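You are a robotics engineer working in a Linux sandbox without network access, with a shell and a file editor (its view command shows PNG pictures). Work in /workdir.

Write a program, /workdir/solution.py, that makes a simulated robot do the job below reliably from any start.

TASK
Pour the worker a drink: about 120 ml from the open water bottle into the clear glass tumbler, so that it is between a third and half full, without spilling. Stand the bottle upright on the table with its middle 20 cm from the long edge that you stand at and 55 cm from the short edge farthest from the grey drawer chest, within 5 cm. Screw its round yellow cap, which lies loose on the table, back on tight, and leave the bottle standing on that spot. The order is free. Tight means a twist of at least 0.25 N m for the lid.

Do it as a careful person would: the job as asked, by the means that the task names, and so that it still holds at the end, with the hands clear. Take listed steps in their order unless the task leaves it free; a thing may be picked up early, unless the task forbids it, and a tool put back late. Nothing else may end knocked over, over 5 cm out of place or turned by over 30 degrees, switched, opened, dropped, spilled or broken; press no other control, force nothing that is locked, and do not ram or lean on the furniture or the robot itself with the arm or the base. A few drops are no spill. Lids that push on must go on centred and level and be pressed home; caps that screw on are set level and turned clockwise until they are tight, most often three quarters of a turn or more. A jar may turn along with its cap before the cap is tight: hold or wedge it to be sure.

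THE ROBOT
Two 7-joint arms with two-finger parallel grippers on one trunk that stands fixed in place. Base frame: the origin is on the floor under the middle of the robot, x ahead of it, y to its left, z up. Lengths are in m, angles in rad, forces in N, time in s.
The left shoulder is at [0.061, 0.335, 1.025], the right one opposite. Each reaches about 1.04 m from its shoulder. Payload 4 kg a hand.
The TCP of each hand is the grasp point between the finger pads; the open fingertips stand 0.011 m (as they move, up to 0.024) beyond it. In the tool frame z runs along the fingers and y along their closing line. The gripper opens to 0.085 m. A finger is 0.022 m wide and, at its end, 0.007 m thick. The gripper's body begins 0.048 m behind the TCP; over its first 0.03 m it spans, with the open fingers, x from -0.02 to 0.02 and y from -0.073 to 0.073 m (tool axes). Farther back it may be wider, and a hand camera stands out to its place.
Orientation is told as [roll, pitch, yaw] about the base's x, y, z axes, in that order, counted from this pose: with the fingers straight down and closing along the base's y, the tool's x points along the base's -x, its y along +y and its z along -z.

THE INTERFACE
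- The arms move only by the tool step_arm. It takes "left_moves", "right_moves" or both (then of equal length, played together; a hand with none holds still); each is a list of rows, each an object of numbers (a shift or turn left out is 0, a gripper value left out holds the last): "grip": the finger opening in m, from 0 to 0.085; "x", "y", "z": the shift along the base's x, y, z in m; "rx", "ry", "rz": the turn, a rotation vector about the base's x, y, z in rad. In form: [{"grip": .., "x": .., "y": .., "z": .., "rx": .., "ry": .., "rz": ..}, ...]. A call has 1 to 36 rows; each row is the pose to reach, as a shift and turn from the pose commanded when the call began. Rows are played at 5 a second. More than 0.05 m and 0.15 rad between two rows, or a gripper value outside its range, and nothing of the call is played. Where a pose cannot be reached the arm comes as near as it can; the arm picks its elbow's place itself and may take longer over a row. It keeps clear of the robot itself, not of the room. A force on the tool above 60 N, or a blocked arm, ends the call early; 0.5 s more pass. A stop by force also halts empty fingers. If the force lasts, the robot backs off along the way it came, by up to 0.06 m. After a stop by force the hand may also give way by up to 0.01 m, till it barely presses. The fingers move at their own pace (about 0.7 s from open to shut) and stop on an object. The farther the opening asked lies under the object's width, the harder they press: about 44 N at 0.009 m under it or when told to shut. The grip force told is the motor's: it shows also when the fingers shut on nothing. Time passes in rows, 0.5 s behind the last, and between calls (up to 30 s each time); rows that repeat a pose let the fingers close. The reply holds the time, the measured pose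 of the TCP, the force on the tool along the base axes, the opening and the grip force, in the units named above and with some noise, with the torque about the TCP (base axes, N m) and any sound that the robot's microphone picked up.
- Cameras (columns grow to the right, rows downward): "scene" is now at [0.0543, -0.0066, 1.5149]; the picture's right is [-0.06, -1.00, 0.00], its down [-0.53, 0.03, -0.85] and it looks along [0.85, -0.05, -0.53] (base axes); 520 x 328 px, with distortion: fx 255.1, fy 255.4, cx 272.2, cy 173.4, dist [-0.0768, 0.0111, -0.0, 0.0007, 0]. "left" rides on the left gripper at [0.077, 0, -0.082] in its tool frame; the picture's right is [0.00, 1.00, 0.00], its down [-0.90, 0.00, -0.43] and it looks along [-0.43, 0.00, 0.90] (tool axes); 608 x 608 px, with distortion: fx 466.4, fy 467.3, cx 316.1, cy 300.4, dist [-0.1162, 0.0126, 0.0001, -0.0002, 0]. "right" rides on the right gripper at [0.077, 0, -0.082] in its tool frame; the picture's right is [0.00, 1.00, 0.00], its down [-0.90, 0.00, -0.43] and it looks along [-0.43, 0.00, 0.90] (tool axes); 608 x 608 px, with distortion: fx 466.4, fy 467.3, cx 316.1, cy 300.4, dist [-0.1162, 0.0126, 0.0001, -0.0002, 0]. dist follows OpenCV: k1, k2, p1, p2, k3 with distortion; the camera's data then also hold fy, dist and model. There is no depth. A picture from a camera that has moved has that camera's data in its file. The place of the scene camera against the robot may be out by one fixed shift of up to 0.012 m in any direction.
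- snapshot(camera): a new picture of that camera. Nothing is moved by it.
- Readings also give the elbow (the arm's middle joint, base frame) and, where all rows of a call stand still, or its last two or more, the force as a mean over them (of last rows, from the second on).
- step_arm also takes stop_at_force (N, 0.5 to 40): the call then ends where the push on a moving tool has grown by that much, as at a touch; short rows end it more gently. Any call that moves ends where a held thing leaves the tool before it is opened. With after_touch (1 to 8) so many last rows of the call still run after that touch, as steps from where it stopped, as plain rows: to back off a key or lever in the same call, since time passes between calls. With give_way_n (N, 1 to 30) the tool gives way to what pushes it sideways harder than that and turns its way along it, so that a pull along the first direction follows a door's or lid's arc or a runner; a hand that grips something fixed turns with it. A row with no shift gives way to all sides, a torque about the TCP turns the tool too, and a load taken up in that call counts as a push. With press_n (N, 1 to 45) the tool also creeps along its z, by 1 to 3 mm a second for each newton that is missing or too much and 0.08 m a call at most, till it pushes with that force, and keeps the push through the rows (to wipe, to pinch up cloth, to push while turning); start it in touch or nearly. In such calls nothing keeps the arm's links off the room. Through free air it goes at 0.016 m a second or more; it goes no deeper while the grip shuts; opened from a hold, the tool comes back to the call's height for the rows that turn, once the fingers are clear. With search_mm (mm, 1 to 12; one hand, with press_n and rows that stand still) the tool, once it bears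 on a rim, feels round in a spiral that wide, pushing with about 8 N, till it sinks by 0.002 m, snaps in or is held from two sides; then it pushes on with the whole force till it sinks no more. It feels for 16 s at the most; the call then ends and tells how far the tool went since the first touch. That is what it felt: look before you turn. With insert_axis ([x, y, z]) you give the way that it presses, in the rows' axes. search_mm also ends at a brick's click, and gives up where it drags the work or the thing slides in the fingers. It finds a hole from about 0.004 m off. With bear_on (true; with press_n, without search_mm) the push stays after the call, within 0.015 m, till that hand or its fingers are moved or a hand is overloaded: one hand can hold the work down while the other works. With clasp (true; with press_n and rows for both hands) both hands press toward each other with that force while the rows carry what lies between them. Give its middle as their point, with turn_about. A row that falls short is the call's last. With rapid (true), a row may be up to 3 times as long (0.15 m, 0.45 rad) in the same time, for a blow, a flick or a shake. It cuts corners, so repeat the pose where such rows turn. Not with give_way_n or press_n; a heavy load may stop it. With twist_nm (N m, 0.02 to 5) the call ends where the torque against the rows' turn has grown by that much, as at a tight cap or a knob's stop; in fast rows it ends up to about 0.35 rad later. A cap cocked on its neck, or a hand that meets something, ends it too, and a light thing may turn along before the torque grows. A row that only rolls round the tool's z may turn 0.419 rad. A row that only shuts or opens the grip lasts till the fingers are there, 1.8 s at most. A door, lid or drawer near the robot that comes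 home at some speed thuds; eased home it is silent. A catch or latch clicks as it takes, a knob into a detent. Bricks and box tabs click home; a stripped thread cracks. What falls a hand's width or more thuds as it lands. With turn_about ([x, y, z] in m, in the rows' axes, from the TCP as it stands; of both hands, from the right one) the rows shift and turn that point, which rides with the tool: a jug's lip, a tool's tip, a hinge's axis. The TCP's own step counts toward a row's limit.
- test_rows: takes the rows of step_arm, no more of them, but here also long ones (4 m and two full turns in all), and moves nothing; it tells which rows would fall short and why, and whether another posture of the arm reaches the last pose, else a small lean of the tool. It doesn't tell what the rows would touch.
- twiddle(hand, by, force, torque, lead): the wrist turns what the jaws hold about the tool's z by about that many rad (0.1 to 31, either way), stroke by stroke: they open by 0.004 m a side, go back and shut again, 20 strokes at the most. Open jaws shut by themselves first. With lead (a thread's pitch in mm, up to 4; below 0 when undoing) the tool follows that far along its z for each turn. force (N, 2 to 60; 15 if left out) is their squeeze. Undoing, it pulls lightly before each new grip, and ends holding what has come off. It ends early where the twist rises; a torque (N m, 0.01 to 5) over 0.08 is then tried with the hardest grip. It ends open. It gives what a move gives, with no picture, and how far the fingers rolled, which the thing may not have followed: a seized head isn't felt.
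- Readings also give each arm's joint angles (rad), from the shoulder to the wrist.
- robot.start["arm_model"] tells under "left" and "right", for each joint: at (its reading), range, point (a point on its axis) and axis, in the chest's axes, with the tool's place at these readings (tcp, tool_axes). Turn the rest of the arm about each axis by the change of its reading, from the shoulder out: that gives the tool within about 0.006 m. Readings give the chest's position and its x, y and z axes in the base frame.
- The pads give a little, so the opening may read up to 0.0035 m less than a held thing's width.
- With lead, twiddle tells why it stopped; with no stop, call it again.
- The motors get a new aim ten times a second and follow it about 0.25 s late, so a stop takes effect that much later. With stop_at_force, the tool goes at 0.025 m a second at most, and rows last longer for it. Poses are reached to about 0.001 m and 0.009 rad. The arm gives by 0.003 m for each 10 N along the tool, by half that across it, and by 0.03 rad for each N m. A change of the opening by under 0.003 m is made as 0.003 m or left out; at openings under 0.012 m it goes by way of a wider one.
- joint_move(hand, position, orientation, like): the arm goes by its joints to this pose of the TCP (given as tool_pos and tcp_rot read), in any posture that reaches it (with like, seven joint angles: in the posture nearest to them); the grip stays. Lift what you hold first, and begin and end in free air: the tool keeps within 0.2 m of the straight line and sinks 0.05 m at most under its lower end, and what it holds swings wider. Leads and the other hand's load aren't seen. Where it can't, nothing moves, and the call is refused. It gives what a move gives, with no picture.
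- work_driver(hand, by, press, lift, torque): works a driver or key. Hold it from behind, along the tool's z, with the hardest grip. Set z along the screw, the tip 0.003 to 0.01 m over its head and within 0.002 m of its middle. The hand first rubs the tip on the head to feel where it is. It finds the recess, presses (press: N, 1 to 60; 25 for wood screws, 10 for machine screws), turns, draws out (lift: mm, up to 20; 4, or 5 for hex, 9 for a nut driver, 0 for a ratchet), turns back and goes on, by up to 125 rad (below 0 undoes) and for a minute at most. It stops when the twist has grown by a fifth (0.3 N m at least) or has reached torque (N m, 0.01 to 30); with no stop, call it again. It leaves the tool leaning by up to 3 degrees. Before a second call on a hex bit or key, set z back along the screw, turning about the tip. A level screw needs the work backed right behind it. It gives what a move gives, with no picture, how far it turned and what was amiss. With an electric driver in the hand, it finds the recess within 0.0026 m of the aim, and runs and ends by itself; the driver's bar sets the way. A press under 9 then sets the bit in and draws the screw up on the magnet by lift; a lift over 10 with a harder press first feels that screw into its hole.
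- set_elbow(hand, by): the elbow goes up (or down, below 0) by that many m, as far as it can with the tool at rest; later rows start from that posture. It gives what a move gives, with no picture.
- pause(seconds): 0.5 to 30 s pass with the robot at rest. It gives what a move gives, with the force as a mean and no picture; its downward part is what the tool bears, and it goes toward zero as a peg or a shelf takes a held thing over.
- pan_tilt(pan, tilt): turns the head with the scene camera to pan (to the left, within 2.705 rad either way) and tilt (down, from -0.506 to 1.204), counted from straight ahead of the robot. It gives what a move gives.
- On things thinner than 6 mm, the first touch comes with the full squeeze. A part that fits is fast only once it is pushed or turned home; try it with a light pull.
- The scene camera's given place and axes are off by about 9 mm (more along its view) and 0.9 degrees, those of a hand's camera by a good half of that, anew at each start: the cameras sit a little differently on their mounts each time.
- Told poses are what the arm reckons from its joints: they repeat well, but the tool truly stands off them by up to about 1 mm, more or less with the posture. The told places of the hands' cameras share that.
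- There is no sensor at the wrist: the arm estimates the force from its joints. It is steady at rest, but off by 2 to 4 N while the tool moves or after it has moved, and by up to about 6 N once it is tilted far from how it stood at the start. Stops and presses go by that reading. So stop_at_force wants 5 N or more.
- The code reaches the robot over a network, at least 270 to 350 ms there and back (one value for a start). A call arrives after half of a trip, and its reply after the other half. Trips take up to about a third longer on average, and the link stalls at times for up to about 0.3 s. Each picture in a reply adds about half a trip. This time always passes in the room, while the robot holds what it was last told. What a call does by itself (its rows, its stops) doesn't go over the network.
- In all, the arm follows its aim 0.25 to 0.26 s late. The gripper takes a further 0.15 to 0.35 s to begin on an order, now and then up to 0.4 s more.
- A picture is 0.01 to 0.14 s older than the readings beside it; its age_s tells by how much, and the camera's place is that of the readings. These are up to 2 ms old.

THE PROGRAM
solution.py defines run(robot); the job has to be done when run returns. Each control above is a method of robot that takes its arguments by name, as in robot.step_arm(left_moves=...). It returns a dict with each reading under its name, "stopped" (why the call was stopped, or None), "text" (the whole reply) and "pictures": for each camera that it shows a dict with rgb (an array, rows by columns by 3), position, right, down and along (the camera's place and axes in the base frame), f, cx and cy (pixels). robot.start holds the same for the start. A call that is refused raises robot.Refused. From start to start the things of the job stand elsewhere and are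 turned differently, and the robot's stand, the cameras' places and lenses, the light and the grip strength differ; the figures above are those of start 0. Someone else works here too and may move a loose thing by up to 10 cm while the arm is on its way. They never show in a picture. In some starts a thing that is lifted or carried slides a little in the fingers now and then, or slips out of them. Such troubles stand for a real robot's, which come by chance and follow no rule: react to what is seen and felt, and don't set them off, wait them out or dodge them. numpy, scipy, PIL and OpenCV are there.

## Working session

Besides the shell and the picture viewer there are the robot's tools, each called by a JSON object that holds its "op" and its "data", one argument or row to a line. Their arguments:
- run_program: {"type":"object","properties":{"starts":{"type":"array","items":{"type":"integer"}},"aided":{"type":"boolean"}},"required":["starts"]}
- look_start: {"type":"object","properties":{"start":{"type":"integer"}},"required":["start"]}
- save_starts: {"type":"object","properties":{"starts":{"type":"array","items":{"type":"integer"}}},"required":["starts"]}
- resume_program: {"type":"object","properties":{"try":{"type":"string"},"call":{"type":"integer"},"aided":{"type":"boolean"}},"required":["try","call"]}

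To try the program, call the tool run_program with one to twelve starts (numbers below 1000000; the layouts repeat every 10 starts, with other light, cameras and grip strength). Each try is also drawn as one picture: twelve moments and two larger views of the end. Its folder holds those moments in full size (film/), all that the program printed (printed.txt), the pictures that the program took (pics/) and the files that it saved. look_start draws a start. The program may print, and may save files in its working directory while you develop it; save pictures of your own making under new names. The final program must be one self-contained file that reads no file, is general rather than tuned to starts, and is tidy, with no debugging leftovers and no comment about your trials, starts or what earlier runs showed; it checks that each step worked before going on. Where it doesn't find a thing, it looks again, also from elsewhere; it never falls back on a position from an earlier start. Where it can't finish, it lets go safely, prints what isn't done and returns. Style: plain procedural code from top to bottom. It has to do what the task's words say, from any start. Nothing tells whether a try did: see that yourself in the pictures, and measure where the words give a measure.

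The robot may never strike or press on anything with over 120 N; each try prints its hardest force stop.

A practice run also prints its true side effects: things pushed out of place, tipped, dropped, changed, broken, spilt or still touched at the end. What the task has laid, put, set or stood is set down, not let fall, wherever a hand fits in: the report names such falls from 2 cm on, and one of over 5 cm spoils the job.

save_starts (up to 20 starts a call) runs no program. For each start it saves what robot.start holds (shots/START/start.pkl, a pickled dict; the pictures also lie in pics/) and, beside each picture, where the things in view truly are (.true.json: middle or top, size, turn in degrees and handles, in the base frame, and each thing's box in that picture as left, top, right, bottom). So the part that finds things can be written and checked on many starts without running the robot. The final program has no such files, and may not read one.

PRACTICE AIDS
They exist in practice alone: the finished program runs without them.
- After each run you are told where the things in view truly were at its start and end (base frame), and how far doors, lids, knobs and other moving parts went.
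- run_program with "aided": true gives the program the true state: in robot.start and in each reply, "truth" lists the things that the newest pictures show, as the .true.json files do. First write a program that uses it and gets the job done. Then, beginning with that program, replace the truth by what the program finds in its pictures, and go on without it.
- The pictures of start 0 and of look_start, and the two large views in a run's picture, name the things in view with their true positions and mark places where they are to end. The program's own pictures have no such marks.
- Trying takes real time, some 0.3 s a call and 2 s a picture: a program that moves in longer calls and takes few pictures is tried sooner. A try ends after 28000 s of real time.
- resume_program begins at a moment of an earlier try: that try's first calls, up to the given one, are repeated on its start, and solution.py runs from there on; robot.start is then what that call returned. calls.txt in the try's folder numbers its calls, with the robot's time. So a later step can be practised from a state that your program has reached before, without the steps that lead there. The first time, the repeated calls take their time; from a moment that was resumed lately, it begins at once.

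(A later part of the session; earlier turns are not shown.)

```bash
cd /workdir; sed -n 421,900p src/d_job.py
```

```text
        carry_cap_low(job, hanging_hand(toward, np.pi / 4, CAMERA_AHEAD / 2))
        carry_cap_low(job, laying)
        let_go_of_cap(job)


def cap_handy(job):
    """Whether the cap lies top up on the bare table where it can be taken from straight above."""
    return (job.cap_top[2] > 0.5 and job.cap[2] < TABLE_Z + CAP_HEIGHT / 2 + 0.002
            and stretch(job, 'left', job.cap + 0.1 * UP, FINGERS_DOWN) < 0.71
            and min(apart(job.cap, goal_spot(job)), apart(job.cap, job.bottle)) > 0.13)


def fetch_cap(job):
    """Lays the cap handy for the left hand, turning it over if it must."""
    for _ in range(20):
        if job.cap is None:
            look_again(job, 'cap')
        if min(apart(job.bottle, job.cap) - 0.09, apart(job.bottle, job.capping_spot) - 0.12) < 0:
            move_bottle_aside(job)
        if not sight_cap(job):
            continue
        if cap_handy(job):
            stand_by(job, 'left')
            return
        facing = job.cap_top @ heading(bearing(job.cap, job.shoulder['left']))
        if apart(job.cap, job.capping_spot) < 0.03 and (job.cap_top[2] < -0.5 or facing > 0.85):
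            tip_cap_over(job)
        else:
            bring_cap(job)
    raise Unable('the cap could not be laid ready')


# ---------------------------------------------------------------- pouring

WATCH_YAW, WATCH_DIP, WATCH_DISTANCE = 0.9, 0.7, 0.29
POUR_YAW = -0.25
FIRST_TILT, LAST_TILT = np.radians([45.0, 110.0])
ML_PER_RAD = 1000.0         # the most that tilting further lets out of this bottle
DRAIN_S, STOP_S = 2.8, 0.7  # how long the flow goes on at a steady tilt, and when tilting back


def sight_glass(job):
    """Measures the tumbler's place from above, and with it how the right camera sits."""
    for _ in range(5):
        sightings = []
        for view in look_from_three_sides(job, 'right', job.glass + GLASS_HEIGHT * UP, 0.11):
            place, quality = find_glass(view, job.glass, 0.13)
            if quality > GLASS_SEEN:
                sightings.append((view, place + GLASS_HEIGHT * UP))
        if not sightings:
            look_again(job, 'glass')
            continue
        moved = apart(sightings[-1][1], job.glass) > 0.03
        place = None if moved or len(sightings) < 2 else calibrate(job, 'right', sightings)
        job.glass = on_table(sightings[-1][1] if place is None else place)
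        if place is not None:
            return
    raise Unable('the tumbler could not be measured')


def watch_glass(job):
    """Puts the right camera where it sees the water level, and checks the tumbler's place."""
    for _ in range(5):
        take_posture(job, 'right', 'watching')
        axes = hanging_hand(WATCH_YAW, np.pi / 2 - WATCH_DIP - CAMERA_LEAN)
        eye = job.glass + 0.07 * UP - WATCH_DISTANCE * heading(WATCH_YAW, WATCH_DIP)
        travel(job, 'right', eye - axes @ CAMERA_PLACE, axes)
        view = look(job, 'right')
        place = find_glass(view, job.glass, 0.13)[0]
        sight = place + GLASS_HEIGHT * UP - view.eye
        place, quality = max((find_glass(view, place + share * sight, 0.004) for share in np.arange(-0.06, 0.061, 0.01)),
                             key=lambda found: found[1])
        if quality < GLASS_SEEN:
            look_again(job, 'glass')
            continue
        glass = on_table(along_sight(view, place + GLASS_HEIGHT * UP, TABLE_Z + GLASS_HEIGHT))
        moved = apart(glass, job.glass) > 0.02
        job.glass = glass
        if not moved:
            # The rim's known size tells how far away the camera really is.
            job.mount['right'][:3] += view.axes.T @ (glass - place)
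            return make_view(view.picture, job.mount['right'])
    raise Unable('the tumbler could not be kept in view')


def held_mouth(job):
    return job.hold + [BOTTLE_HEIGHT, 0, 0]


def pour_pose(job, tilt, mouth):
    """The left hand's pose at this tilt; mouth is the middle of the bottle's mouth in its frame."""
    upright = level_hand(POUR_YAW)
    axes = turn(tilt * upright[:, 2]) @ upright
    over_table = CARRY_HEIGHT + BOTTLE_HEIGHT * np.cos(tilt) + 0.032 * np.sin(tilt)
    back = np.interp(tilt, [0, FIRST_TILT], [0.13, 0.012])
    lip = job.glass - back * upright[:, 1] + max(GLASS_HEIGHT + 0.025, over_table) * UP
    return lip - axes @ (mouth + [0, MOUTH_RADIUS, 0]), axes


def tilt_bottle(job, end, mouth, pace):
    tilts = job.tilt + (end - job.tilt) * eased(int(1.5 * abs(end - job.tilt) / pace) + 1)
    stopped = follow(job, 'left', [pour_pose(job, tilt, mouth) for tilt in tilts])
    job.tilt = np.arccos(tool(job, 'left')[1][2, 0]) if stopped else end
    return stopped


def sight_mouth(job, view, mouth):
    """The mouth's place in the left hand's frame, corrected by where the neck's ring shows."""
    place, axes = tool(job, 'left')
    expected = place + axes @ (mouth - [BOTTLE_HEIGHT - RING_HEIGHT, 0, 0])
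    ring, quality = find_ring(view, expected, 0.025, axes.T[1:], all_round(32))
    if quality < RING_SEEN:
        return None
    sight = (ring - view.eye) / np.linalg.norm(ring - view.eye)
    across = np.eye(3) - np.outer(sight, sight)
    slips = across @ axes[:, ::2]
    shift = np.linalg.solve(slips.T @ slips + 0.1 * np.eye(2), slips.T @ across @ (ring - expected))
    return mouth + [shift[0], 0, shift[1]]


def water_in_glass(job, view):
    level, contrast = find_level(view, job.glass)
    return millilitres(level) if contrast > WATER_SEEN else 0.0


def pour_once(job):
    """Tilts the bottle over the tumbler till the drink is in or something has moved."""
    stopped = any(tilt_bottle(job, share * FIRST_TILT, held_mouth(job), 0.06) or not bottle_secure(job)
                  for share in (0.33, 0.67, 1))
    mouth = held_mouth(job)
    then, flow = job.readings['time'], 0.0
    while not stopped and holds(job, 'left', SQUEEZED_WIDTH) and job.tilt < LAST_TILT:
        now, view = job.readings['time'], look(job, 'right')
        glass, quality = find_glass(view, job.glass, 0.008)
        if quality < 0.6 * GLASS_SEEN or apart(glass, job.glass) > 0.006:
            break
        seen = sight_mouth(job, view, mouth) if job.tilt > 1.25 else None
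        mouth = mouth if seen is None else (mouth + seen) / 2
        poured = max(water_in_glass(job, view), job.poured)
        if now > then:
            flow = 0.3 * flow + 0.7 * (poured - job.poured) / (now - then)
        then, job.poured = now, poured
        if poured + flow * STOP_S > DRINK_ML - 1:
            break
        longest = np.interp(np.degrees(job.tilt), [60, 70, 78], np.radians([6.0, 3.0, 1.3]))
        step = 0.5 * (DRINK_ML - poured - flow * DRAIN_S) / ML_PER_RAD
        step = longest if poured == 0 else np.clip(step, 0.004 if flow < 2 else 0.0, longest)
        stopped = tilt_bottle(job, job.tilt + step, mouth, 0.06)
    tilt_bottle(job, min(job.tilt, max(job.tilt - 0.3, FIRST_TILT)), mouth, 0.12)
    tilt_bottle(job, 0.0, mouth, 0.07)


def pour(job):
    sight_glass(job)
    watch_glass(job)
    for _ in range(6):
        glass = job.glass
        carry_bottle(job, 'left', glass + 0.141 * heading(POUR_YAW + np.pi / 2), POUR_YAW)
        watch_glass(job)
        if apart(glass, job.glass) > 0.01:
            continue
        pour_once(job)
        if not bottle_secure(job):
            stand_bottle(job)
            release_bottle(job, 'left')
        job.poured = water_in_glass(job, watch_glass(job))
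        if job.poured > DRINK_ML - 10:
            stand_by(job, 'right')
            return
    raise Unable('the tumbler holds only %.0f ml' % job.poured)


# ---------------------------------------------------------------- capping

CAP_SINKS = 0.0065          # how far the cap drops over the neck before it is turned
THREAD_LEAD_MM = 3.0


def cap_in_fingers(job):
    """Where across the fingers the left camera shows the held cap."""
    place, axes = tool(job, 'left')
    view = look(job, 'left')
    return (fit_cap(view, yellowness(view), place + axes @ job.cap_hold, UP, 0.008)[0] - place) @ axes[:, 0]


def cap_secure(job):
    """Whether the cap still sits in the fingers as it was taken."""
    return cap_held(job) and abs(cap_in_fingers(job) - job.cap_seen) < 0.0015


def lift_cap(job):
    """Takes the handy cap from straight above and holds it high over the capping spot."""
    axes = hanging_hand(0, 0, CAMERA_AHEAD)
    if not (sight_cap(job) and cap_handy(job) and pick_cap(job, axes, flat_hold(axes))):
        return False
    job.cap_seen = cap_in_fingers(job)
    carry_cap_low(job, axes)
    if cap_held(job):
        move(job, 'left', *raised(job, 'left', tool(job, 'left'), OVER_BOTTLE + 0.03), 0.025)
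    return cap_secure(job)


def sight_neck(job):
    """The place of the bottle's foot, from its neck as seen past the held cap."""
    near = job.bottle + RING_HEIGHT * UP
    sightings = []
    for roll in (CAMERA_AHEAD + 1.5, CAMERA_AHEAD):
        axes = hanging_hand(0, 0, roll)
        if move(job, 'left', on_table(near) + OVER_BOTTLE * UP, axes):
            return None
        view = look(job, 'left')
        arc = bearing(near, view.eye) + np.linspace(-1.8, 1.8, 61)
        near, quality = find_ring(view, near, 0.012, FLAT, arc)
        if quality < RING_SEEN:
            return None
        sightings.append((view, near))
    place = calibrate(job, 'left', sightings)
    return None if place is None else on_table(place)


def seat_cap(job):
    """Lets the held cap down over the neck; true once it has sunk onto the thread."""
    for _ in range(3):
        foot = sight_neck(job)
        if not cap_secure(job):
            return False
        if foot is None:
            continue
        job.bottle = foot
        on_rim, axes = cap_pose(foot + (BOTTLE_HEIGHT + CAP_HEIGHT / 2) * UP, hanging_hand(0, 0, CAMERA_AHEAD), job.cap_hold)
        move_exactly(job, 'left', on_rim + 0.003 * UP, axes, 0.01)
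        for options in ({}, {'search_mm': 3}):
            order(job, 'step_arm', left_moves=[{}] * 12, press_n=6, **options)
            height = tool(job, 'left')[0][2]
            if height < on_rim[2] - 0.6 * CAP_SINKS and cap_held(job):
                if options:
                    move(job, 'left', np.array([*on_rim[:2], height]), axes)
                return True
        move(job, 'left', tool(job, 'left')[0] + 0.015 * UP, axes, 0.008)
    return False


def tighten_cap(job):
    """Turns the seated cap and lets go; true if it has run down its thread and is tight."""
    job.cap_hold, rolled, tight = None, 0.0, False
    for _ in range(2):
        stopped = order(job, 'twiddle', hand='left', by=8.0, force=20, torque=TWIST, lead=THREAD_LEAD_MM)
        rolled += abs(job.readings['fingers rolled'])
        tight = 'torque asked' in (stopped or '')
        if tight:
            break
        squeeze_bottle(job, 'right', CLAMPING_N)
    set_grip(job, 'left', OPEN)
    place, axes = tool(job, 'left')
    move(job, 'left', place + 0.03 * UP, axes, 0.015)
    move(job, 'left', place + 0.03 * UP, hanging_hand(0, 0, CAMERA_AHEAD / 2))
    stand_by(job, 'left')
    return tight and rolled > 2.5


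def cap_bottle(job):
    """The right hand holds the bottle on the table while the left one screws the cap on."""
    leave_bottle(job, 'left')
    take_posture(job, 'left', 'hanging')
    for _ in range(6):
        grasp_bottle(job, 'right')
        parked = job.bottle
        if lift_cap(job):
            carry_bottle(job, 'right', job.capping_spot)
            if cap_held(job):
                stand_bottle(job)
                if seat_cap(job):
                    if not tighten_cap(job):
                        raise Unable('the cap did not come tight')
                    return
                move(job, 'left', *raised(job, 'left', tool(job, 'left'), OVER_BOTTLE + 0.03), 0.025)
            put_bottle(job, 'right', parked)
        let_go_of_cap(job)
        release_bottle(job, 'right')
        stand_by(job, 'right')
        fetch_cap(job)
    raise Unable('the cap could not be set on the neck')


# ---------------------------------------------------------------- the job

def let_go_safely(job):
    if job.carrier is not None:
        if job.tilt > 0:
            tilt_bottle(job, 0.0, held_mouth(job), 0.07)
        stand_bottle(job)
        release_bottle(job, job.carrier)
    if job.cap_hold is not None:
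        if job.bottle is not None and apart(job.bottle, job.capping_spot) < 0.13:
            move(job, 'left', *raised(job, 'left', tool(job, 'left'), OVER_BOTTLE + 0.03), 0.025)
            place, axes = tool(job, 'left')
            travel(job, 'left', place + 0.13 * heading(bearing(job.bottle, job.capping_spot + [0, 0.1, 0])), axes)
        let_go_of_cap(job)
    for hand in ('left', 'right'):
        stand_by(job, hand)


def run(robot):
    chest = np.array(robot.start['chest position'])
    job = SimpleNamespace(
        robot=robot, readings=robot.start,
        shoulder={hand: chest + arm['point'][1] for hand, arm in robot.start['arm_model'].items()},
        posture={'left': 'hanging', 'right': 'hanging'}, grip={'left': OPEN, 'right': OPEN},
        mount={'left': np.zeros(6), 'right': np.zeros(6)}, sightings={'left': [], 'right': []}, overview={},
        front=None, inward=None, corner=None, glass=None, bottle=None, cap=None, cap_top=UP, capping_spot=None,
        carrier=None, hold=None, label_line=0.0, tilt=0.0, poured=0.0, cap_hold=None, cap_width=None, cap_seen=None)
    to_do = ['pour the drink', 'screw the cap on', 'stand the bottle on its spot']
    try:
        look_round(job, ['left', 'right'])
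        job.capping_spot = choose_capping_spot(job)
        fetch_cap(job)
        pour(job)
        to_do.pop(0)
        cap_bottle(job)
        to_do.pop(0)
        leave_bottle(job, 'right')
        print('Done: about %.0f ml poured, the cap is tight and the bottle is on its spot.' % job.poured)
    except (Unable, robot.Refused) as reason:
        print('Not done: %s (%s).' % (', '.join(to_do), reason))
        let_go_safely(job)
```

{"op": "run_program", "data": {
  "starts": [3,4,7,8,9,1],
  "aided": true
}}

```text
start 3: the program ran to its end; ended at 449 s after 239 calls; force stops 0; side effects: none; picture: runs/017_start3/film.png
truly, at the start (base frame, m): water bottle middle [0.772, -0.044, 0.856], turned 133.0 degrees; tumbler middle [0.708, -0.262, 0.796], turned -158.0 degrees; table marking spot top [0.8, 0.23, 0.75], turned -90.0 degrees; pen middle [0.624, 0.158, 0.755], turned -63.0 degrees
truly, at the end (base frame, m): water bottle middle [0.741, 0.104, 0.856], turned 76.0 degrees; tumbler middle [0.708, -0.262, 0.796], turned -158.0 degrees; table marking spot top [0.8, 0.23, 0.75], turned -90.0 degrees; lid middle [0.741, 0.104, 0.96], turned -80.0 degrees; left marking template middle [0.615, 0.375, 0.759], turned -5.0 degrees; left insole middle [0.651, 0.397, 0.755], turned -3.0 degrees; pen middle [0.624, 0.158, 0.755], turned -63.0 degrees; left insole middle [0.693, 0.521, 0.791], turned 0.0 degrees; left insole middle [0.687, 0.523, 0.785], turned 0.0 degrees
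Done: about 120 ml poured, the cap is tight and the bottle is on its spot.

start 4: the program ran to its end; ended at 450 s after 238 calls; force stops 0; side effects: none; picture: runs/017_start4/film.png
truly, at the start (base frame, m): water bottle middle [0.82, -0.01, 0.856], turned -90.0 degrees; tumbler middle [0.729, -0.269, 0.796], turned 18.0 degrees; table marking spot top [0.85, 0.23, 0.75], turned -90.0 degrees
truly, at the end (base frame, m): water bottle middle [0.806, 0.094, 0.856], turned -84.0 degrees; tumbler middle [0.729, -0.269, 0.796], turned 18.0 degrees; table marking spot top [0.85, 0.23, 0.75], turned -90.0 degrees; lid middle [0.806, 0.094, 0.96], turned -14.0 degrees; left marking template middle [0.665, 0.375, 0.759], turned -5.0 degrees; left insole middle [0.701, 0.397, 0.755], turned -3.0 degrees; pen middle [0.674, 0.158, 0.755], turned -63.0 degrees
Done: about 116 ml poured, the cap is tight and the bottle is on its spot.

start 7: the program ran to its end; ended at 526 s after 278 calls; force stops 0; side effects: none; picture: runs/017_start7/film.png
truly, at the start (base frame, m): water bottle middle [0.701, -0.13, 0.856], turned 117.0 degrees; tumbler middle [0.613, -0.33, 0.796], turned -71.0 degrees; table marking spot top [0.75, 0.18, 0.75], turned -90.0 degrees
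truly, at the end (base frame, m): water bottle middle [0.698, 0.048, 0.856], turned 134.0 degrees; tumbler middle [0.613, -0.33, 0.796], turned -71.0 degrees; table marking spot top [0.75, 0.18, 0.75], turned -90.0 degrees; lid middle [0.698, 0.048, 0.96], turned -3.0 degrees; left marking template middle [0.565, 0.325, 0.759], turned -5.0 degrees; left insole middle [0.601, 0.347, 0.755], turned -3.0 degrees; left insole middle [0.643, 0.471, 0.791], turned 0.0 degrees; left insole middle [0.637, 0.473, 0.785], turned 0.0 degrees; left insole middle [0.636, 0.489, 0.78], turned -2.0 degrees; left insole middle [0.629, 0.504, 0.774], turned -4.0 degrees; marked left insole middle [0.889, -0.253, 0.818], turned 177.0 degrees; marked left insole middle [0.895, -0.256, 0.824], turned 176.0 degrees; marked left insole middle [0.882, -0.246, 0.805], turned -179.0 degrees; left insole middle [0.623, 0.516, 0.767], turned -6.0 degrees; marked left insole middle [0.895, -0.251, 0.812], turned 177.0 degrees; left insole middle [0.619, 0.527, 0.761], turned -6.0 degrees
Done: about 112 ml poured, the cap is tight and the bottle is on its spot.

start 8: the program ran to its end; ended at 275 s after 114 calls; force stops 0; side effects: none; picture: runs/017_start8/film.png
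truly, at the start (base frame, m): water bottle middle [0.755, -0.097, 0.856], turned 81.0 degrees; tumbler middle [0.69, -0.19, 0.796], turned -90.0 degrees; table marking spot top [0.8, 0.23, 0.75], turned -90.0 degrees; pen middle [0.624, 0.158, 0.755], turned -63.0 degrees
truly, at the end (base frame, m): water bottle middle [0.755, -0.097, 0.856], turned 81.0 degrees; tumbler middle [0.69, -0.19, 0.796], turned -90.0 degrees; table marking spot top [0.8, 0.23, 0.75], turned -90.0 degrees; left marking template middle [0.615, 0.375, 0.759], turned -5.0 degrees; left insole middle [0.651, 0.397, 0.755], turned -3.0 degrees; lid middle [0.681, 0.254, 0.756], turned -88.0 degrees; pen middle [0.624, 0.158, 0.755], turned -63.0 degrees; left insole middle [0.693, 0.521, 0.791], turned 0.0 degrees; left insole middle [0.687, 0.523, 0.785], turned 0.0 degrees
Not done: pour the drink, screw the cap on, stand the bottle on its spot (the tumbler could not be measured).

start 9: the program ran to its end; ended at 275 s after 113 calls; force stops 0; side effects: none; picture: runs/017_start9/film.png
truly, at the start (base frame, m): water bottle middle [0.714, 0.015, 0.856], turned 69.0 degrees; tumbler middle [0.615, -0.17, 0.796], turned -35.0 degrees; table marking spot top [0.75, 0.28, 0.75], turned -90.0 degrees; pen middle [0.574, 0.208, 0.755], turned -63.0 degrees
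truly, at the end (base frame, m): water bottle middle [0.714, 0.015, 0.856], turned 69.0 degrees; tumbler middle [0.615, -0.17, 0.796], turned -35.0 degrees; table marking spot top [0.75, 0.28, 0.75], turned -90.0 degrees; left marking template middle [0.565, 0.425, 0.759], turned -5.0 degrees; pen middle [0.574, 0.208, 0.755], turned -63.0 degrees; left insole middle [0.601, 0.447, 0.755], turned -3.0 degrees; lid middle [0.686, 0.32, 0.756], turned -85.0 degrees; left insole middle [0.643, 0.571, 0.791], turned 0.0 degrees; left insole middle [0.637, 0.573, 0.785], turned 0.0 degrees
Not done: pour the drink, screw the cap on, stand the bottle on its spot (the tumbler could not be measured).

start 1: the program ran to its end; ended at 444 s after 237 calls; force stops 0; side effects: none; picture: runs/017_start1/film.png
truly, at the start (base frame, m): water bottle middle [0.715, 0.009, 0.856], turned 100.0 degrees; tumbler middle [0.655, -0.247, 0.796], turned 76.0 degrees; table marking spot top [0.75, 0.23, 0.75], turned -90.0 degrees
truly, at the end (base frame, m): water bottle middle [0.699, 0.09, 0.856], turned 109.0 degrees; tumbler middle [0.655, -0.247, 0.796], turned 76.0 degrees; table marking spot top [0.75, 0.23, 0.75], turned -90.0 degrees; lid middle [0.699, 0.09, 0.96], turned -16.0 degrees; left marking template middle [0.565, 0.375, 0.759], turned -5.0 degrees; left insole middle [0.601, 0.397, 0.755], turned -3.0 degrees; pen middle [0.574, 0.158, 0.755], turned -63.0 degrees; marked left insole middle [0.889, -0.203, 0.818], turned 177.0 degrees; marked left insole middle [0.895, -0.206, 0.824], turned 176.0 degrees; left insole middle [0.643, 0.521, 0.791], turned 0.0 degrees; marked left insole middle [0.882, -0.196, 0.805], turned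 -179.0 degrees; left insole middle [0.637, 0.523, 0.785], turned 0.0 degrees; marked left insole middle [0.895, -0.201, 0.812], turned 177.0 degrees; left insole middle [0.636, 0.539, 0.78], turned -2.0 degrees; marked left insole middle [0.896, -0.193, 0.799], turned -180.0 degrees; marked left insole middle [0.891, -0.191, 0.793], turned -179.0 degrees
Done: about 121 ml poured, the cap is tight and the bottle is on its spot.
```

```bash
cd /workdir; python3 dev/ev.py 'runs/017*'; cat dev/debug.py; grep -n "glass\|calib" runs/017_start8/log.txt | head -70
```

```text
017_start1 looks 2 level ['0.0480', '0.0729'] tilt 89.6 | lB 58.0@11.7, rB 57.2@9.5, press z0.9807, twiddle z0.9779 4.538 , slide -11.0 q0.37, rB 56.5@12.3, 
   Done: about 121 ml poured, the cap is tight and the bottle is on its spot.
017_start3 looks 2 level ['0.0475', '0.0688'] tilt 89.4 | bring, lB 58.1@11.5, rB 59.5@8.9, press z0.983, twiddle z0.9805 4.869 STOP it turns too hard, or the strokes slip, at about 0.38 N m ['fingers rolled: 4.869', 'strokes: 4', 'stopped: it turns too hard, or the strokes sli, rB 57.1@16.1, twiddle z0.9806 0.035 , slide -4.0 q0.40, 
   Done: about 120 ml poured, the cap is tight and the bottle is on its spot.
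017_start4 looks 2 level ['0.0465', '0.0583'] tilt 89.0 | bring, lB 59.2@10.9, slide 3.5 q0.36, rB 58.8@11.1, slide 3.0 q0.30, slide 3.5 q0.30, slide 3.5 q0.30, slide 3.0 q0.30, slide 3.5 q0.32, press z0.9889, press z0.9827 [-0.0027, -0.0019, -0.0063], twiddle z0.9802 4.538 , slide 4.5 q0.30, slide 3.0 q0.29, slide 4.0 q0.30, 
   Done: about 116 ml poured, the cap is tight and the bottle is on its spot.
017_start7 looks 2 level ['0.0452', '0.0587'] tilt 89.0 | bring, lB 58.8@11.8, rB 58.5@10.5, PICK_CAP-FAIL, LIFT_CAP-FAIL, rB 58.5@11.0, press z0.9892, press z0.9829 [0.0016, 0.0011, -0.0063], twiddle z0.98 4.538 , 
   Done: about 112 ml poured, the cap is tight and the bottle is on its spot.
017_start8 looks 12 level None tilt 0.0 | bring, 
   Not done: pour the drink, screw the cap on, stand the bottle on its spot (the tumbler could not be measured).
017_start9 looks 12 level None tilt 0.0 | bring, 
   Not done: pour the drink, screw the cap on, stand the bottle on its spot (the tumbler could not be measured).


_log = open('log.txt', 'w')
_print = print
def print(*a, **k):
    _print(*a, file=_log, flush=True)
    if str(a[0]).startswith(('Done', 'Not done')): _print(*a)
import pickle as _pk, sys as _sys, time as _time
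np.set_printoptions(precision=4, suppress=True, linewidth=200)
_D = {'n': 0, 'job': None, 'truth': {}}
def _stack():
    f = _sys._getframe(2); names = []
    while f and f.f_code.co_name != 'run':
        if not f.f_code.co_name.startswith(('_', '<')) and f.f_code.co_name not in ('follow', 'order'): names.append(f.f_code.co_name)
        f = f.f_back
    return '/'.join(names[::-1])
_order = order
def order(job, control, **a):
    _D['job'] = job
    s = _order(job, control, **a); r = job.readings
    h = a.get('hand') or ('left' if 'left_moves' in a else 'right')
    extra = [l for l in r['text'].split('\n') if not l.startswith(('left', 'right', 'chest', 'head', 'time'))]
    print('  %6.1f %s %s %s p%s F%s T%s o%.4f g%.1f q%s %s %s' % (r['time'], h[0], _stack(), {k: v for k, v in a.items() if k in ('press_n', 'search_mm', 'by')} or '', r[h + '_tool_pos'], r[h + '_wrist_force'], r[h + '_wrist_torque'][2], r[h + '_opening'], r[h + '_grip_force'], np.round(r[h + '_joint angles'], 1).tolist(), 'STOP ' + s if s else '', extra or ''))
    return s
def look(job, hand):
    r = job.robot.snapshot(camera=hand); p = r['pictures'][hand]
    _D['n'] += 1
    tr = {t['name']: t for t in r.get('truth', []) if t['name'] in ('water bottle', 'tumbler', 'lid')}
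    _D['truth'].update(tr)
    meta = {k: v for k, v in p.items() if k != 'rgb'}
    meta.update(hand=hand, where=_stack(), truth=tr, mount=job.mount[hand].copy(), tools={h: tool(job, h) for h in ('left', 'right')}, time=job.readings['time'],
                state={k: getattr(job, k) for k in ('glass', 'bottle', 'cap', 'hold', 'cap_hold', 'tilt', 'poured', 'corner', 'inward', 'cap_top')})
    _pk.dump(meta, open('v%03d.pkl' % _D['n'], 'wb')); cv2.imwrite('v%03d.png' % _D['n'], np.ascontiguousarray(p['rgb'][..., ::-1]))
    print('LOOK v%03d %s %s tilt %.1f' % (_D['n'], hand, meta['where'], np.degrees(job.tilt)), [(k[0], t['centre'], t['tilt'], t['yaw']) for k, t in tr.items()])
    return make_view(p, job.mount[hand])
def _wrap(name):
    f = globals()[name]
    def _g(*a, **k):
        t = _time.time(); r = f(*a, **k)
        if name == 'find_glass' and a[2] == 0.004: return r
        print('    =', name, r, ('mount', a[0].mount[a[1]] * 1000) if name == 'calibrate' else '', '%.2fs' % (_time.time() - t) if _time.time() - t > 0.5 else '')
        return r
    globals()[name] = _g
for _n in ('find_front_edge', 'find_left_edge', 'find_glass', 'find_bottle', 'find_label_top', 'find_caps', 'find_ring', 'find_level', 'calibrate', 'choose_capping_spot', 'sight_mouth', 'cap_in_fingers', 'triangulate', 'hollowness', 'tighten_cap', 'seat_cap'):
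    _wrap(_n)


def _note(name):
    f = globals()[name]
    def _g(job, *a, **k):
        r = f(job, *a, **k)
        print('#', name, r, 'cap', job.cap, 'top', job.cap_top, 'hold', job.cap_hold)
        return r
    globals()[name] = _g
for _n in ('sight_cap', 'pick_cap', 'bring_cap', 'tip_cap_over', 'lift_cap', 'move_bottle_aside'):
    _note(_n)
5:    = find_glass (array([0.575 , 0.5207, 0.75  ]), 0.17955723404884338)  0.64s
11:    = find_glass (array([ 0.6876, -0.1927,  0.75  ]), 0.6347764730453491)  
26:    = calibrate [0.7695 0.2214 0.7565] ('mount', array([-0.822 ,  1.9799,  0.0222, -0.9212, -0.3701,  0.0207])) 
60:    = calibrate [0.6807 0.2553 0.7565] ('mount', array([-0.8876,  2.0142,  0.0092, -0.922 , -0.2736,  0.0781])) 
66:    90.3 r pour/sight_glass/look_from_three_sides/travel/move  p[0.6877, -0.1927, 0.9714] F[-1.6, -0.3, 0.7] T-0.05 o0.0851 g0.0 q[0.0, 1.0, -0.7, 0.7, 0.5, 1.6, 1.2]  
67:    91.4 r pour/sight_glass/look_from_three_sides/move  p[0.6877, -0.1932, 0.9528] F[-0.1, 0.8, 0.6] T-0.17 o0.0851 g0.0 q[0.0, 1.0, -0.7, 0.7, 0.5, 1.6, 1.2]  
68:LOOK v010 right pour/sight_glass/look_from_three_sides tilt 0.0 [('w', [0.755, -0.097, 0.856], 0, 81.0), ('t', [0.69, -0.19, 0.796], 0, -90.0)]
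69:    = find_glass (array([ 0.6845, -0.1886,  0.75  ]), 0.28474172949790955)  
70:    96.1 r pour/sight_glass/look_from_three_sides/move  p[0.6874, -0.1923, 0.9511] F[-0.7, 0.0, 0.3] T-0.14 o0.0851 g0.1 q[-0.0, 1.0, -0.9, 0.7, 0.8, 1.6, 2.5]  
71:LOOK v011 right pour/sight_glass/look_from_three_sides tilt 0.0 [('w', [0.755, -0.097, 0.856], 0, 81.0), ('t', [0.69, -0.19, 0.796], 0, -90.0)]
72:    = find_glass (array([ 0.6885, -0.1891,  0.75  ]), 0.28207865357398987)  
73:   104.1 r pour/sight_glass/look_from_three_sides/move  p[0.6874, -0.1927, 0.9523] F[0.3, 1.4, 1.3] T0.05 o0.0851 g0.1 q[0.1, 0.9, -0.4, 0.7, 0.3, 1.5, -0.1]  
74:LOOK v012 right pour/sight_glass/look_from_three_sides tilt 0.0 [('w', [0.755, -0.097, 0.856], 0, 81.0), ('t', [0.69, -0.19, 0.796], 0, -90.0)]
75:    = find_glass (array([ 0.6899, -0.1842,  0.75  ]), 0.2923494875431061)  
76:   105.8 l pour/sight_glass/look_again/stand_by/travel/move  p[0.4799, 0.3299, 1.1198] F[0.3, 0.4, -0.4] T-0.02 o0.0851 g0.1 q[-0.5, 0.3, -0.7, 1.3, 0.2, 1.6, 2.1]  
77:   111.2 r pour/sight_glass/look_again/stand_by/travel/move  p[0.4599, -0.3598, 1.1202] F[-0.2, 1.6, -0.3] T-0.05 o0.0851 g0.0 q[-0.8, 0.4, -1.1, 1.4, 0.4, 1.6, 2.0]  
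78:   113.8 l pour/sight_glass/look_again/look_round/travel/move  p[0.5001, 0.4002, 1.1703] F[-0.3, 0.9, -0.3] T0.05 o0.0851 g0.0 q[-0.8, 0.3, -0.8, 1.3, 0.2, 1.5, 3.0]  
79:LOOK v013 left pour/sight_glass/look_again/look_round tilt 0.0 [('w', [0.755, -0.097, 0.856], 0, 81.0), ('t', [0.69, -0.19, 0.796], 0, -90.0)]
80:    = find_glass (array([0.5775, 0.5206, 0.75  ]), 0.18376140296459198)  
81:   117.4 l pour/sight_glass/look_again/look_round/stand_by/travel/move  p[0.4805, 0.33, 1.1203] F[0.5, 1.0, 0.7] T0.01 o0.0851 g0.1 q[-0.5, 0.3, -0.7, 1.3, 0.2, 1.6, 2.1]  
82:   120.4 r pour/sight_glass/look_again/look_round/travel/move  p[0.5301, -0.1594, 1.2003] F[0.8, -0.8, 0.3] T-0.01 o0.0851 g0.1 q[-0.2, 0.5, -1.2, 1.0, 0.7, 1.8, 2.4]  
83:LOOK v014 right pour/sight_glass/look_again/look_round tilt 0.0 [('w', [0.755, -0.097, 0.856], 0, 81.0), ('t', [0.69, -0.19, 0.796], 0, -90.0), ('l', [0.681, 0.254, 0.756], 0, -88.0)]
84:    = find_glass (array([ 0.6879, -0.1926,  0.75  ]), 0.6303378939628601)  
85:   124.3 r pour/sight_glass/look_again/look_round/stand_by/travel/move  p[0.4596, -0.3606, 1.1198] F[0.4, -0.4, 1.2] T-0.02 o0.0851 g0.1 q[-0.8, 0.4, -1.1, 1.4, 0.4, 1.6, 2.0]  
86:   127.7 r pour/sight_glass/look_from_three_sides/travel/move  p[0.6882, -0.1916, 0.9718] F[-0.7, -0.7, 1.9] T0.03 o0.0851 g0.1 q[0.0, 1.0, -0.7, 0.7, 0.6, 1.6, 1.2]  
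87:   128.7 r pour/sight_glass/look_from_three_sides/move  p[0.6875, -0.1932, 0.9526] F[0.2, -0.8, 2.4] T0.01 o0.0851 g0.0 q[-0.0, 1.0, -0.7, 0.7, 0.6, 1.6, 1.2]  
88:LOOK v015 right pour/sight_glass/look_from_three_sides tilt 0.0 [('w', [0.755, -0.097, 0.856], 0, 81.0), ('t', [0.69, -0.19, 0.796], 0, -90.0)]
89:    = find_glass (array([ 0.69 , -0.188,  0.75 ]), 0.2765836715698242)  
90:   133.4 r pour/sight_glass/look_from_three_sides/move  p[0.6882, -0.1923, 0.9519] F[-0.1, -1.3, 0.6] T0.07 o0.0851 g0.0 q[-0.1, 1.0, -1.0, 0.7, 0.8, 1.6, 2.5]  
91:LOOK v016 right pour/sight_glass/look_from_three_sides tilt 0.0 [('w', [0.755, -0.097, 0.856], 0, 81.0), ('t', [0.69, -0.19, 0.796], 0, -90.0)]
92:    = find_glass (array([ 0.6881, -0.1944,  0.75  ]), 0.28418588638305664)  
93:   141.4 r pour/sight_glass/look_from_three_sides/move  p[0.6878, -0.1928, 0.9515] F[-0.1, -0.3, 1.7] T-0.03 o0.0851 g0.0 q[0.1, 0.9, -0.5, 0.7, 0.4, 1.5, -0.2]  
94:LOOK v017 right pour/sight_glass/look_from_three_sides tilt 0.0 [('w', [0.755, -0.097, 0.856], 0, 81.0), ('t', [0.69, -0.19, 0.796], 0, -90.0)]
95:    = find_glass (array([ 0.6902, -0.1841,  0.75  ]), 0.29361262917518616)  
96:   143.1 l pour/sight_glass/look_again/stand_by/travel/move  p[0.4803, 0.3302, 1.1203] F[-0.9, 1.0, 1.8] T0.03 o0.0851 g0.1 q[-0.5, 0.3, -0.7, 1.3, 0.2, 1.6, 2.1]  
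97:   148.6 r pour/sight_glass/look_again/stand_by/travel/move  p[0.4601, -0.3605, 1.1199] F[0.3, -0.6, -0.5] T-0.06 o0.0851 g0.1 q[-0.8, 0.4, -1.2, 1.4, 0.4, 1.6, 1.9]  
98:   151.2 l pour/sight_glass/look_again/look_round/travel/move  p[0.5002, 0.4005, 1.1694] F[0.6, -0.5, 0.1] T0.03 o0.0851 g0.0 q[-0.8, 0.3, -0.9, 1.3, 0.2, 1.5, 3.0]  
99:LOOK v018 left pour/sight_glass/look_again/look_round tilt 0.0 [('w', [0.755, -0.097, 0.856], 0, 81.0), ('t', [0.69, -0.19, 0.796], 0, -90.0)]
100:    = find_glass (array([0.5772, 0.5207, 0.75  ]), 0.19094853103160858)  
101:   154.7 l pour/sight_glass/look_again/look_round/stand_by/travel/move  p[0.4801, 0.3303, 1.1201] F[0.1, 1.4, 0.3] T0.02 o0.0851 g0.0 q[-0.5, 0.3, -0.7, 1.3, 0.2, 1.6, 2.1]  
102:   157.7 r pour/sight_glass/look_again/look_round/travel/move  p[0.5303, -0.1597, 1.1994] F[-0.1, -0.4, 0.1] T-0.16 o0.0851 g0.0 q[-0.2, 0.6, -1.3, 1.0, 0.7, 1.8, 2.4]  
103:LOOK v019 right pour/sight_glass/look_again/look_round tilt 0.0 [('w', [0.755, -0.097, 0.856], 0, 81.0), ('t', [0.69, -0.19, 0.796], 0, -90.0), ('l', [0.681, 0.254, 0.756], 0, -88.0)]
104:    = find_glass (array([ 0.6875, -0.1928,  0.75  ]), 0.6245805025100708)  
105:   161.6 r pour/sight_glass/look_again/look_round/stand_by/travel/move  p[0.4593, -0.3604, 1.1202] F[-0.1, -0.1, -0.5] T0.12 o0.0851 g0.0 q[-0.8, 0.4, -1.2, 1.4, 0.4, 1.6, 1.9]  
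106:   165.1 r pour/sight_glass/look_from_three_sides/travel/move  p[0.6877, -0.1929, 0.9719] F[-0.7, -0.1, 0.8] T-0.06 o0.0851 g0.1 q[0.0, 1.0, -0.8, 0.7, 0.6, 1.6, 1.2]  
107:   166.3 r pour/sight_glass/look_from_three_sides/move  p[0.6872, -0.1928, 0.9523] F[-0.1, -0.3, 0.3] T0.01 o0.0851 g0.0 q[-0.0, 1.0, -0.8, 0.7, 0.6, 1.6, 1.2]  
108:LOOK v020 right pour/sight_glass/look_from_three_sides tilt 0.0 [('w', [0.755, -0.097, 0.856], 0, 81.0), ('t', [0.69, -0.19, 0.796], 0, -90.0)]
109:    = find_glass (array([ 0.6847, -0.1884,  0.75  ]), 0.2824021279811859)  
110:   170.9 r pour/sight_glass/look_from_three_sides/move  p[0.688, -0.1927, 0.9519] F[0.4, -0.7, 1.8] T0.05 o0.0851 g0.1 q[-0.1, 1.0, -1.0, 0.7, 0.8, 1.6, 2.5]  
111:LOOK v021 right pour/sight_glass/look_from_three_sides tilt 0.0 [('w', [0.755, -0.097, 0.856], 0, 81.0), ('t', [0.69, -0.19, 0.796], 0, -90.0)]
112:    = find_glass (array([ 0.6883, -0.189 ,  0.75  ]), 0.2885265052318573)  
113:   178.7 r pour/sight_glass/look_from_three_sides/move  p[0.6877, -0.1929, 0.9523] F[0.3, 0.3, -0.1] T0.05 o0.0851 g0.0 q[0.0, 0.9, -0.5, 0.7, 0.4, 1.5, -0.2]  
114:LOOK v022 right pour/sight_glass/look_from_three_sides tilt 0.0 [('w', [0.755, -0.097, 0.856], 0, 81.0), ('t', [0.69, -0.19, 0.796], 0, -90.0)]
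115:    = find_glass (array([ 0.69  , -0.1843,  0.75  ]), 0.2916035056114197)  
116:   180.5 l pour/sight_glass/look_again/stand_by/travel/move  p[0.4802, 0.33, 1.1201] F[0.1, 1.2, 0.9] T0.06 o0.0851 g0.0 q[-0.5, 0.3, -0.7, 1.3, 0.2, 1.6, 2.2]  
117:   185.9 r pour/sight_glass/look_again/stand_by/travel/move  p[0.4592, -0.3598, 1.1206] F[0.3, 0.8, 0.5] T-0.07 o0.0851 g0.0 q[-0.9, 0.5, -1.3, 1.4, 0.4, 1.6, 1.9]  
118:   188.6 l pour/sight_glass/look_again/look_round/travel/move  p[0.4996, 0.3997, 1.1704] F[-0.7, 0.4, -0.6] T-0.07 o0.0851 g0.0 q[-0.8, 0.3, -0.8, 1.3, 0.2, 1.5, 3.0]  
119:LOOK v023 left pour/sight_glass/look_again/look_round tilt 0.0 [('w', [0.755, -0.097, 0.856], 0, 81.0), ('t', [0.69, -0.19, 0.796], 0, -90.0)]
120:    = find_glass (array([0.5773, 0.5206, 0.75  ]), 0.18440504372119904)  
121:   191.9 l pour/sight_glass/look_again/look_round/stand_by/travel/move  p[0.4802, 0.3302, 1.1202] F[-0.4, 2.0, 1.9] T0.09 o0.0851 g0.1 q[-0.5, 0.3, -0.7, 1.3, 0.2, 1.6, 2.2]  
122:   195.0 r pour/sight_glass/look_again/look_round/travel/move  p[0.5303, -0.1599, 1.1993] F[-0.1, -0.9, 0.7] T-0.04 o0.0851 g0.0 q[-0.2, 0.6, -1.3, 1.0, 0.7, 1.8, 2.4]  
123:LOOK v024 right pour/sight_glass/look_again/look_round tilt 0.0 [('w', [0.755, -0.097, 0.856], 0, 81.0), ('t', [0.69, -0.19, 0.796], 0, -90.0), ('l', [0.681, 0.254, 0.756], 0, -88.0)]
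124:    = find_glass (array([ 0.6878, -0.1928,  0.75  ]), 0.6281302571296692)  
125:   198.8 r pour/sight_glass/look_again/look_round/stand_by/travel/move  p[0.4598, -0.3601, 1.1205] F[0.7, 0.7, 1.0] T0.01 o0.0851 g0.1 q[-0.9, 0.5, -1.3, 1.4, 0.4, 1.6, 1.9]  
126:   202.3 r pour/sight_glass/look_from_three_sides/travel/move  p[0.6879, -0.1926, 0.9715] F[1.0, -1.2, -0.3] T0.05 o0.0851 g0.2 q[-0.0, 1.0, -0.8, 0.7, 0.7, 1.6, 1.2]  
127:   203.3 r pour/sight_glass/look_from_three_sides/move  p[0.6878, -0.1929, 0.952] F[0.6, -0.8, 0.6] T-0.05 o0.0851 g0.1 q[-0.0, 1.0, -0.8, 0.7, 0.7, 1.6, 1.2]  
128:LOOK v025 right pour/sight_glass/look_from_three_sides tilt 0.0 [('w', [0.755, -0.097, 0.856], 0, 81.0), ('t', [0.69, -0.19, 0.796], 0, -90.0)]
129:    = find_glass (array([ 0.6847, -0.1887,  0.75  ]), 0.2833424508571625)  
130:   208.0 r pour/sight_glass/look_from_three_sides/move  p[0.6877, -0.1932, 0.9525] F[0.6, -0.8, -0.9] T-0.19 o0.0851 g0.2 q[-0.1, 1.1, -1.0, 0.7, 0.8, 1.6, 2.5]  
131:LOOK v026 right pour/sight_glass/look_from_three_sides tilt 0.0 [('w', [0.755, -0.097, 0.856], 0, 81.0), ('t', [0.69, -0.19, 0.796], 0, -90.0)]
```

```bash
cd /workdir; cat dev/lv.py; python3 -c "
import cv2,numpy as np
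a=[cv2.imread('runs/017_start%d/v%03d.png'%(s,n)) for s in (8,9) for n in (10,11,12)]
cv2.imwrite('pics/m.png',np.vstack([np.hstack(a[:3]),np.hstack(a[3:])]))"; for r in runs/01[67]*; do echo $r $(grep -A1 'sight_glass/look_from' $r/log.txt | grep 'find_glass' | head -3 | sed 's/.*), //' | cut -c1-5); done
```

```text
exec(open('/workdir/src/a_head.py').read()+open('/workdir/src/b_vision.py').read())
import pickle, glob
np.set_printoptions(precision=4,suppress=True,linewidth=200)
def LV(p):
    p=p.replace('.pkl','')
    m=pickle.load(open(p+'.pkl','rb')); m['rgb']=cv2.imread(p+'.png')[...,::-1].copy()
    return make_view(m,m['mount'])
def views(pattern,where=''):
    for p in sorted(glob.glob(pattern+'/v*.pkl')):
        if where in pickle.load(open(p,'rb'))['where']:
            yield p[5:-4],LV(p)
def top(v,x0=0.45,x1=1.15,y0=-0.45,y1=0.75,pitch=0.001,z=0.75):
    X,Y=np.meshgrid(np.arange(x1,x0,-pitch),np.arange(y1,y0,-pitch),indexing='ij')
    P=np.dstack([X,Y,np.full_like(X,z)])
    return np.dstack([sample(v,np.ascontiguousarray(v.picture['rgb'][...,c]).astype(np.float32),P) for c in (2,1,0)]).astype(np.uint8)
def unroll(v,glass,img,levels,angles,d):
    sp=circle(1,bearing(glass,v.eye)+angles)
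    return sample(v,img,glass+levels[:,None,None]*UP+(bore(levels)[:,None,None]-d)*sp)
runs/016_start0 0.556 0.622 0.648
runs/016_start2 0.895 0.858 0.912
runs/016_start3 0.742 0.629 0.753
runs/016_start4 0.381 0.438 0.418
runs/016_start5 0.362 0.370 0.382
runs/016_start6 0.910 0.903 0.873
runs/017_start1 0.853 0.854 0.851
runs/017_start3 0.748 0.625 0.777
runs/017_start4 0.393 0.437 0.418
runs/017_start7 0.816 0.912 0.814
runs/017_start8 0.284 0.282 0.292
runs/017_start9 0.239 0.244 0.243
```

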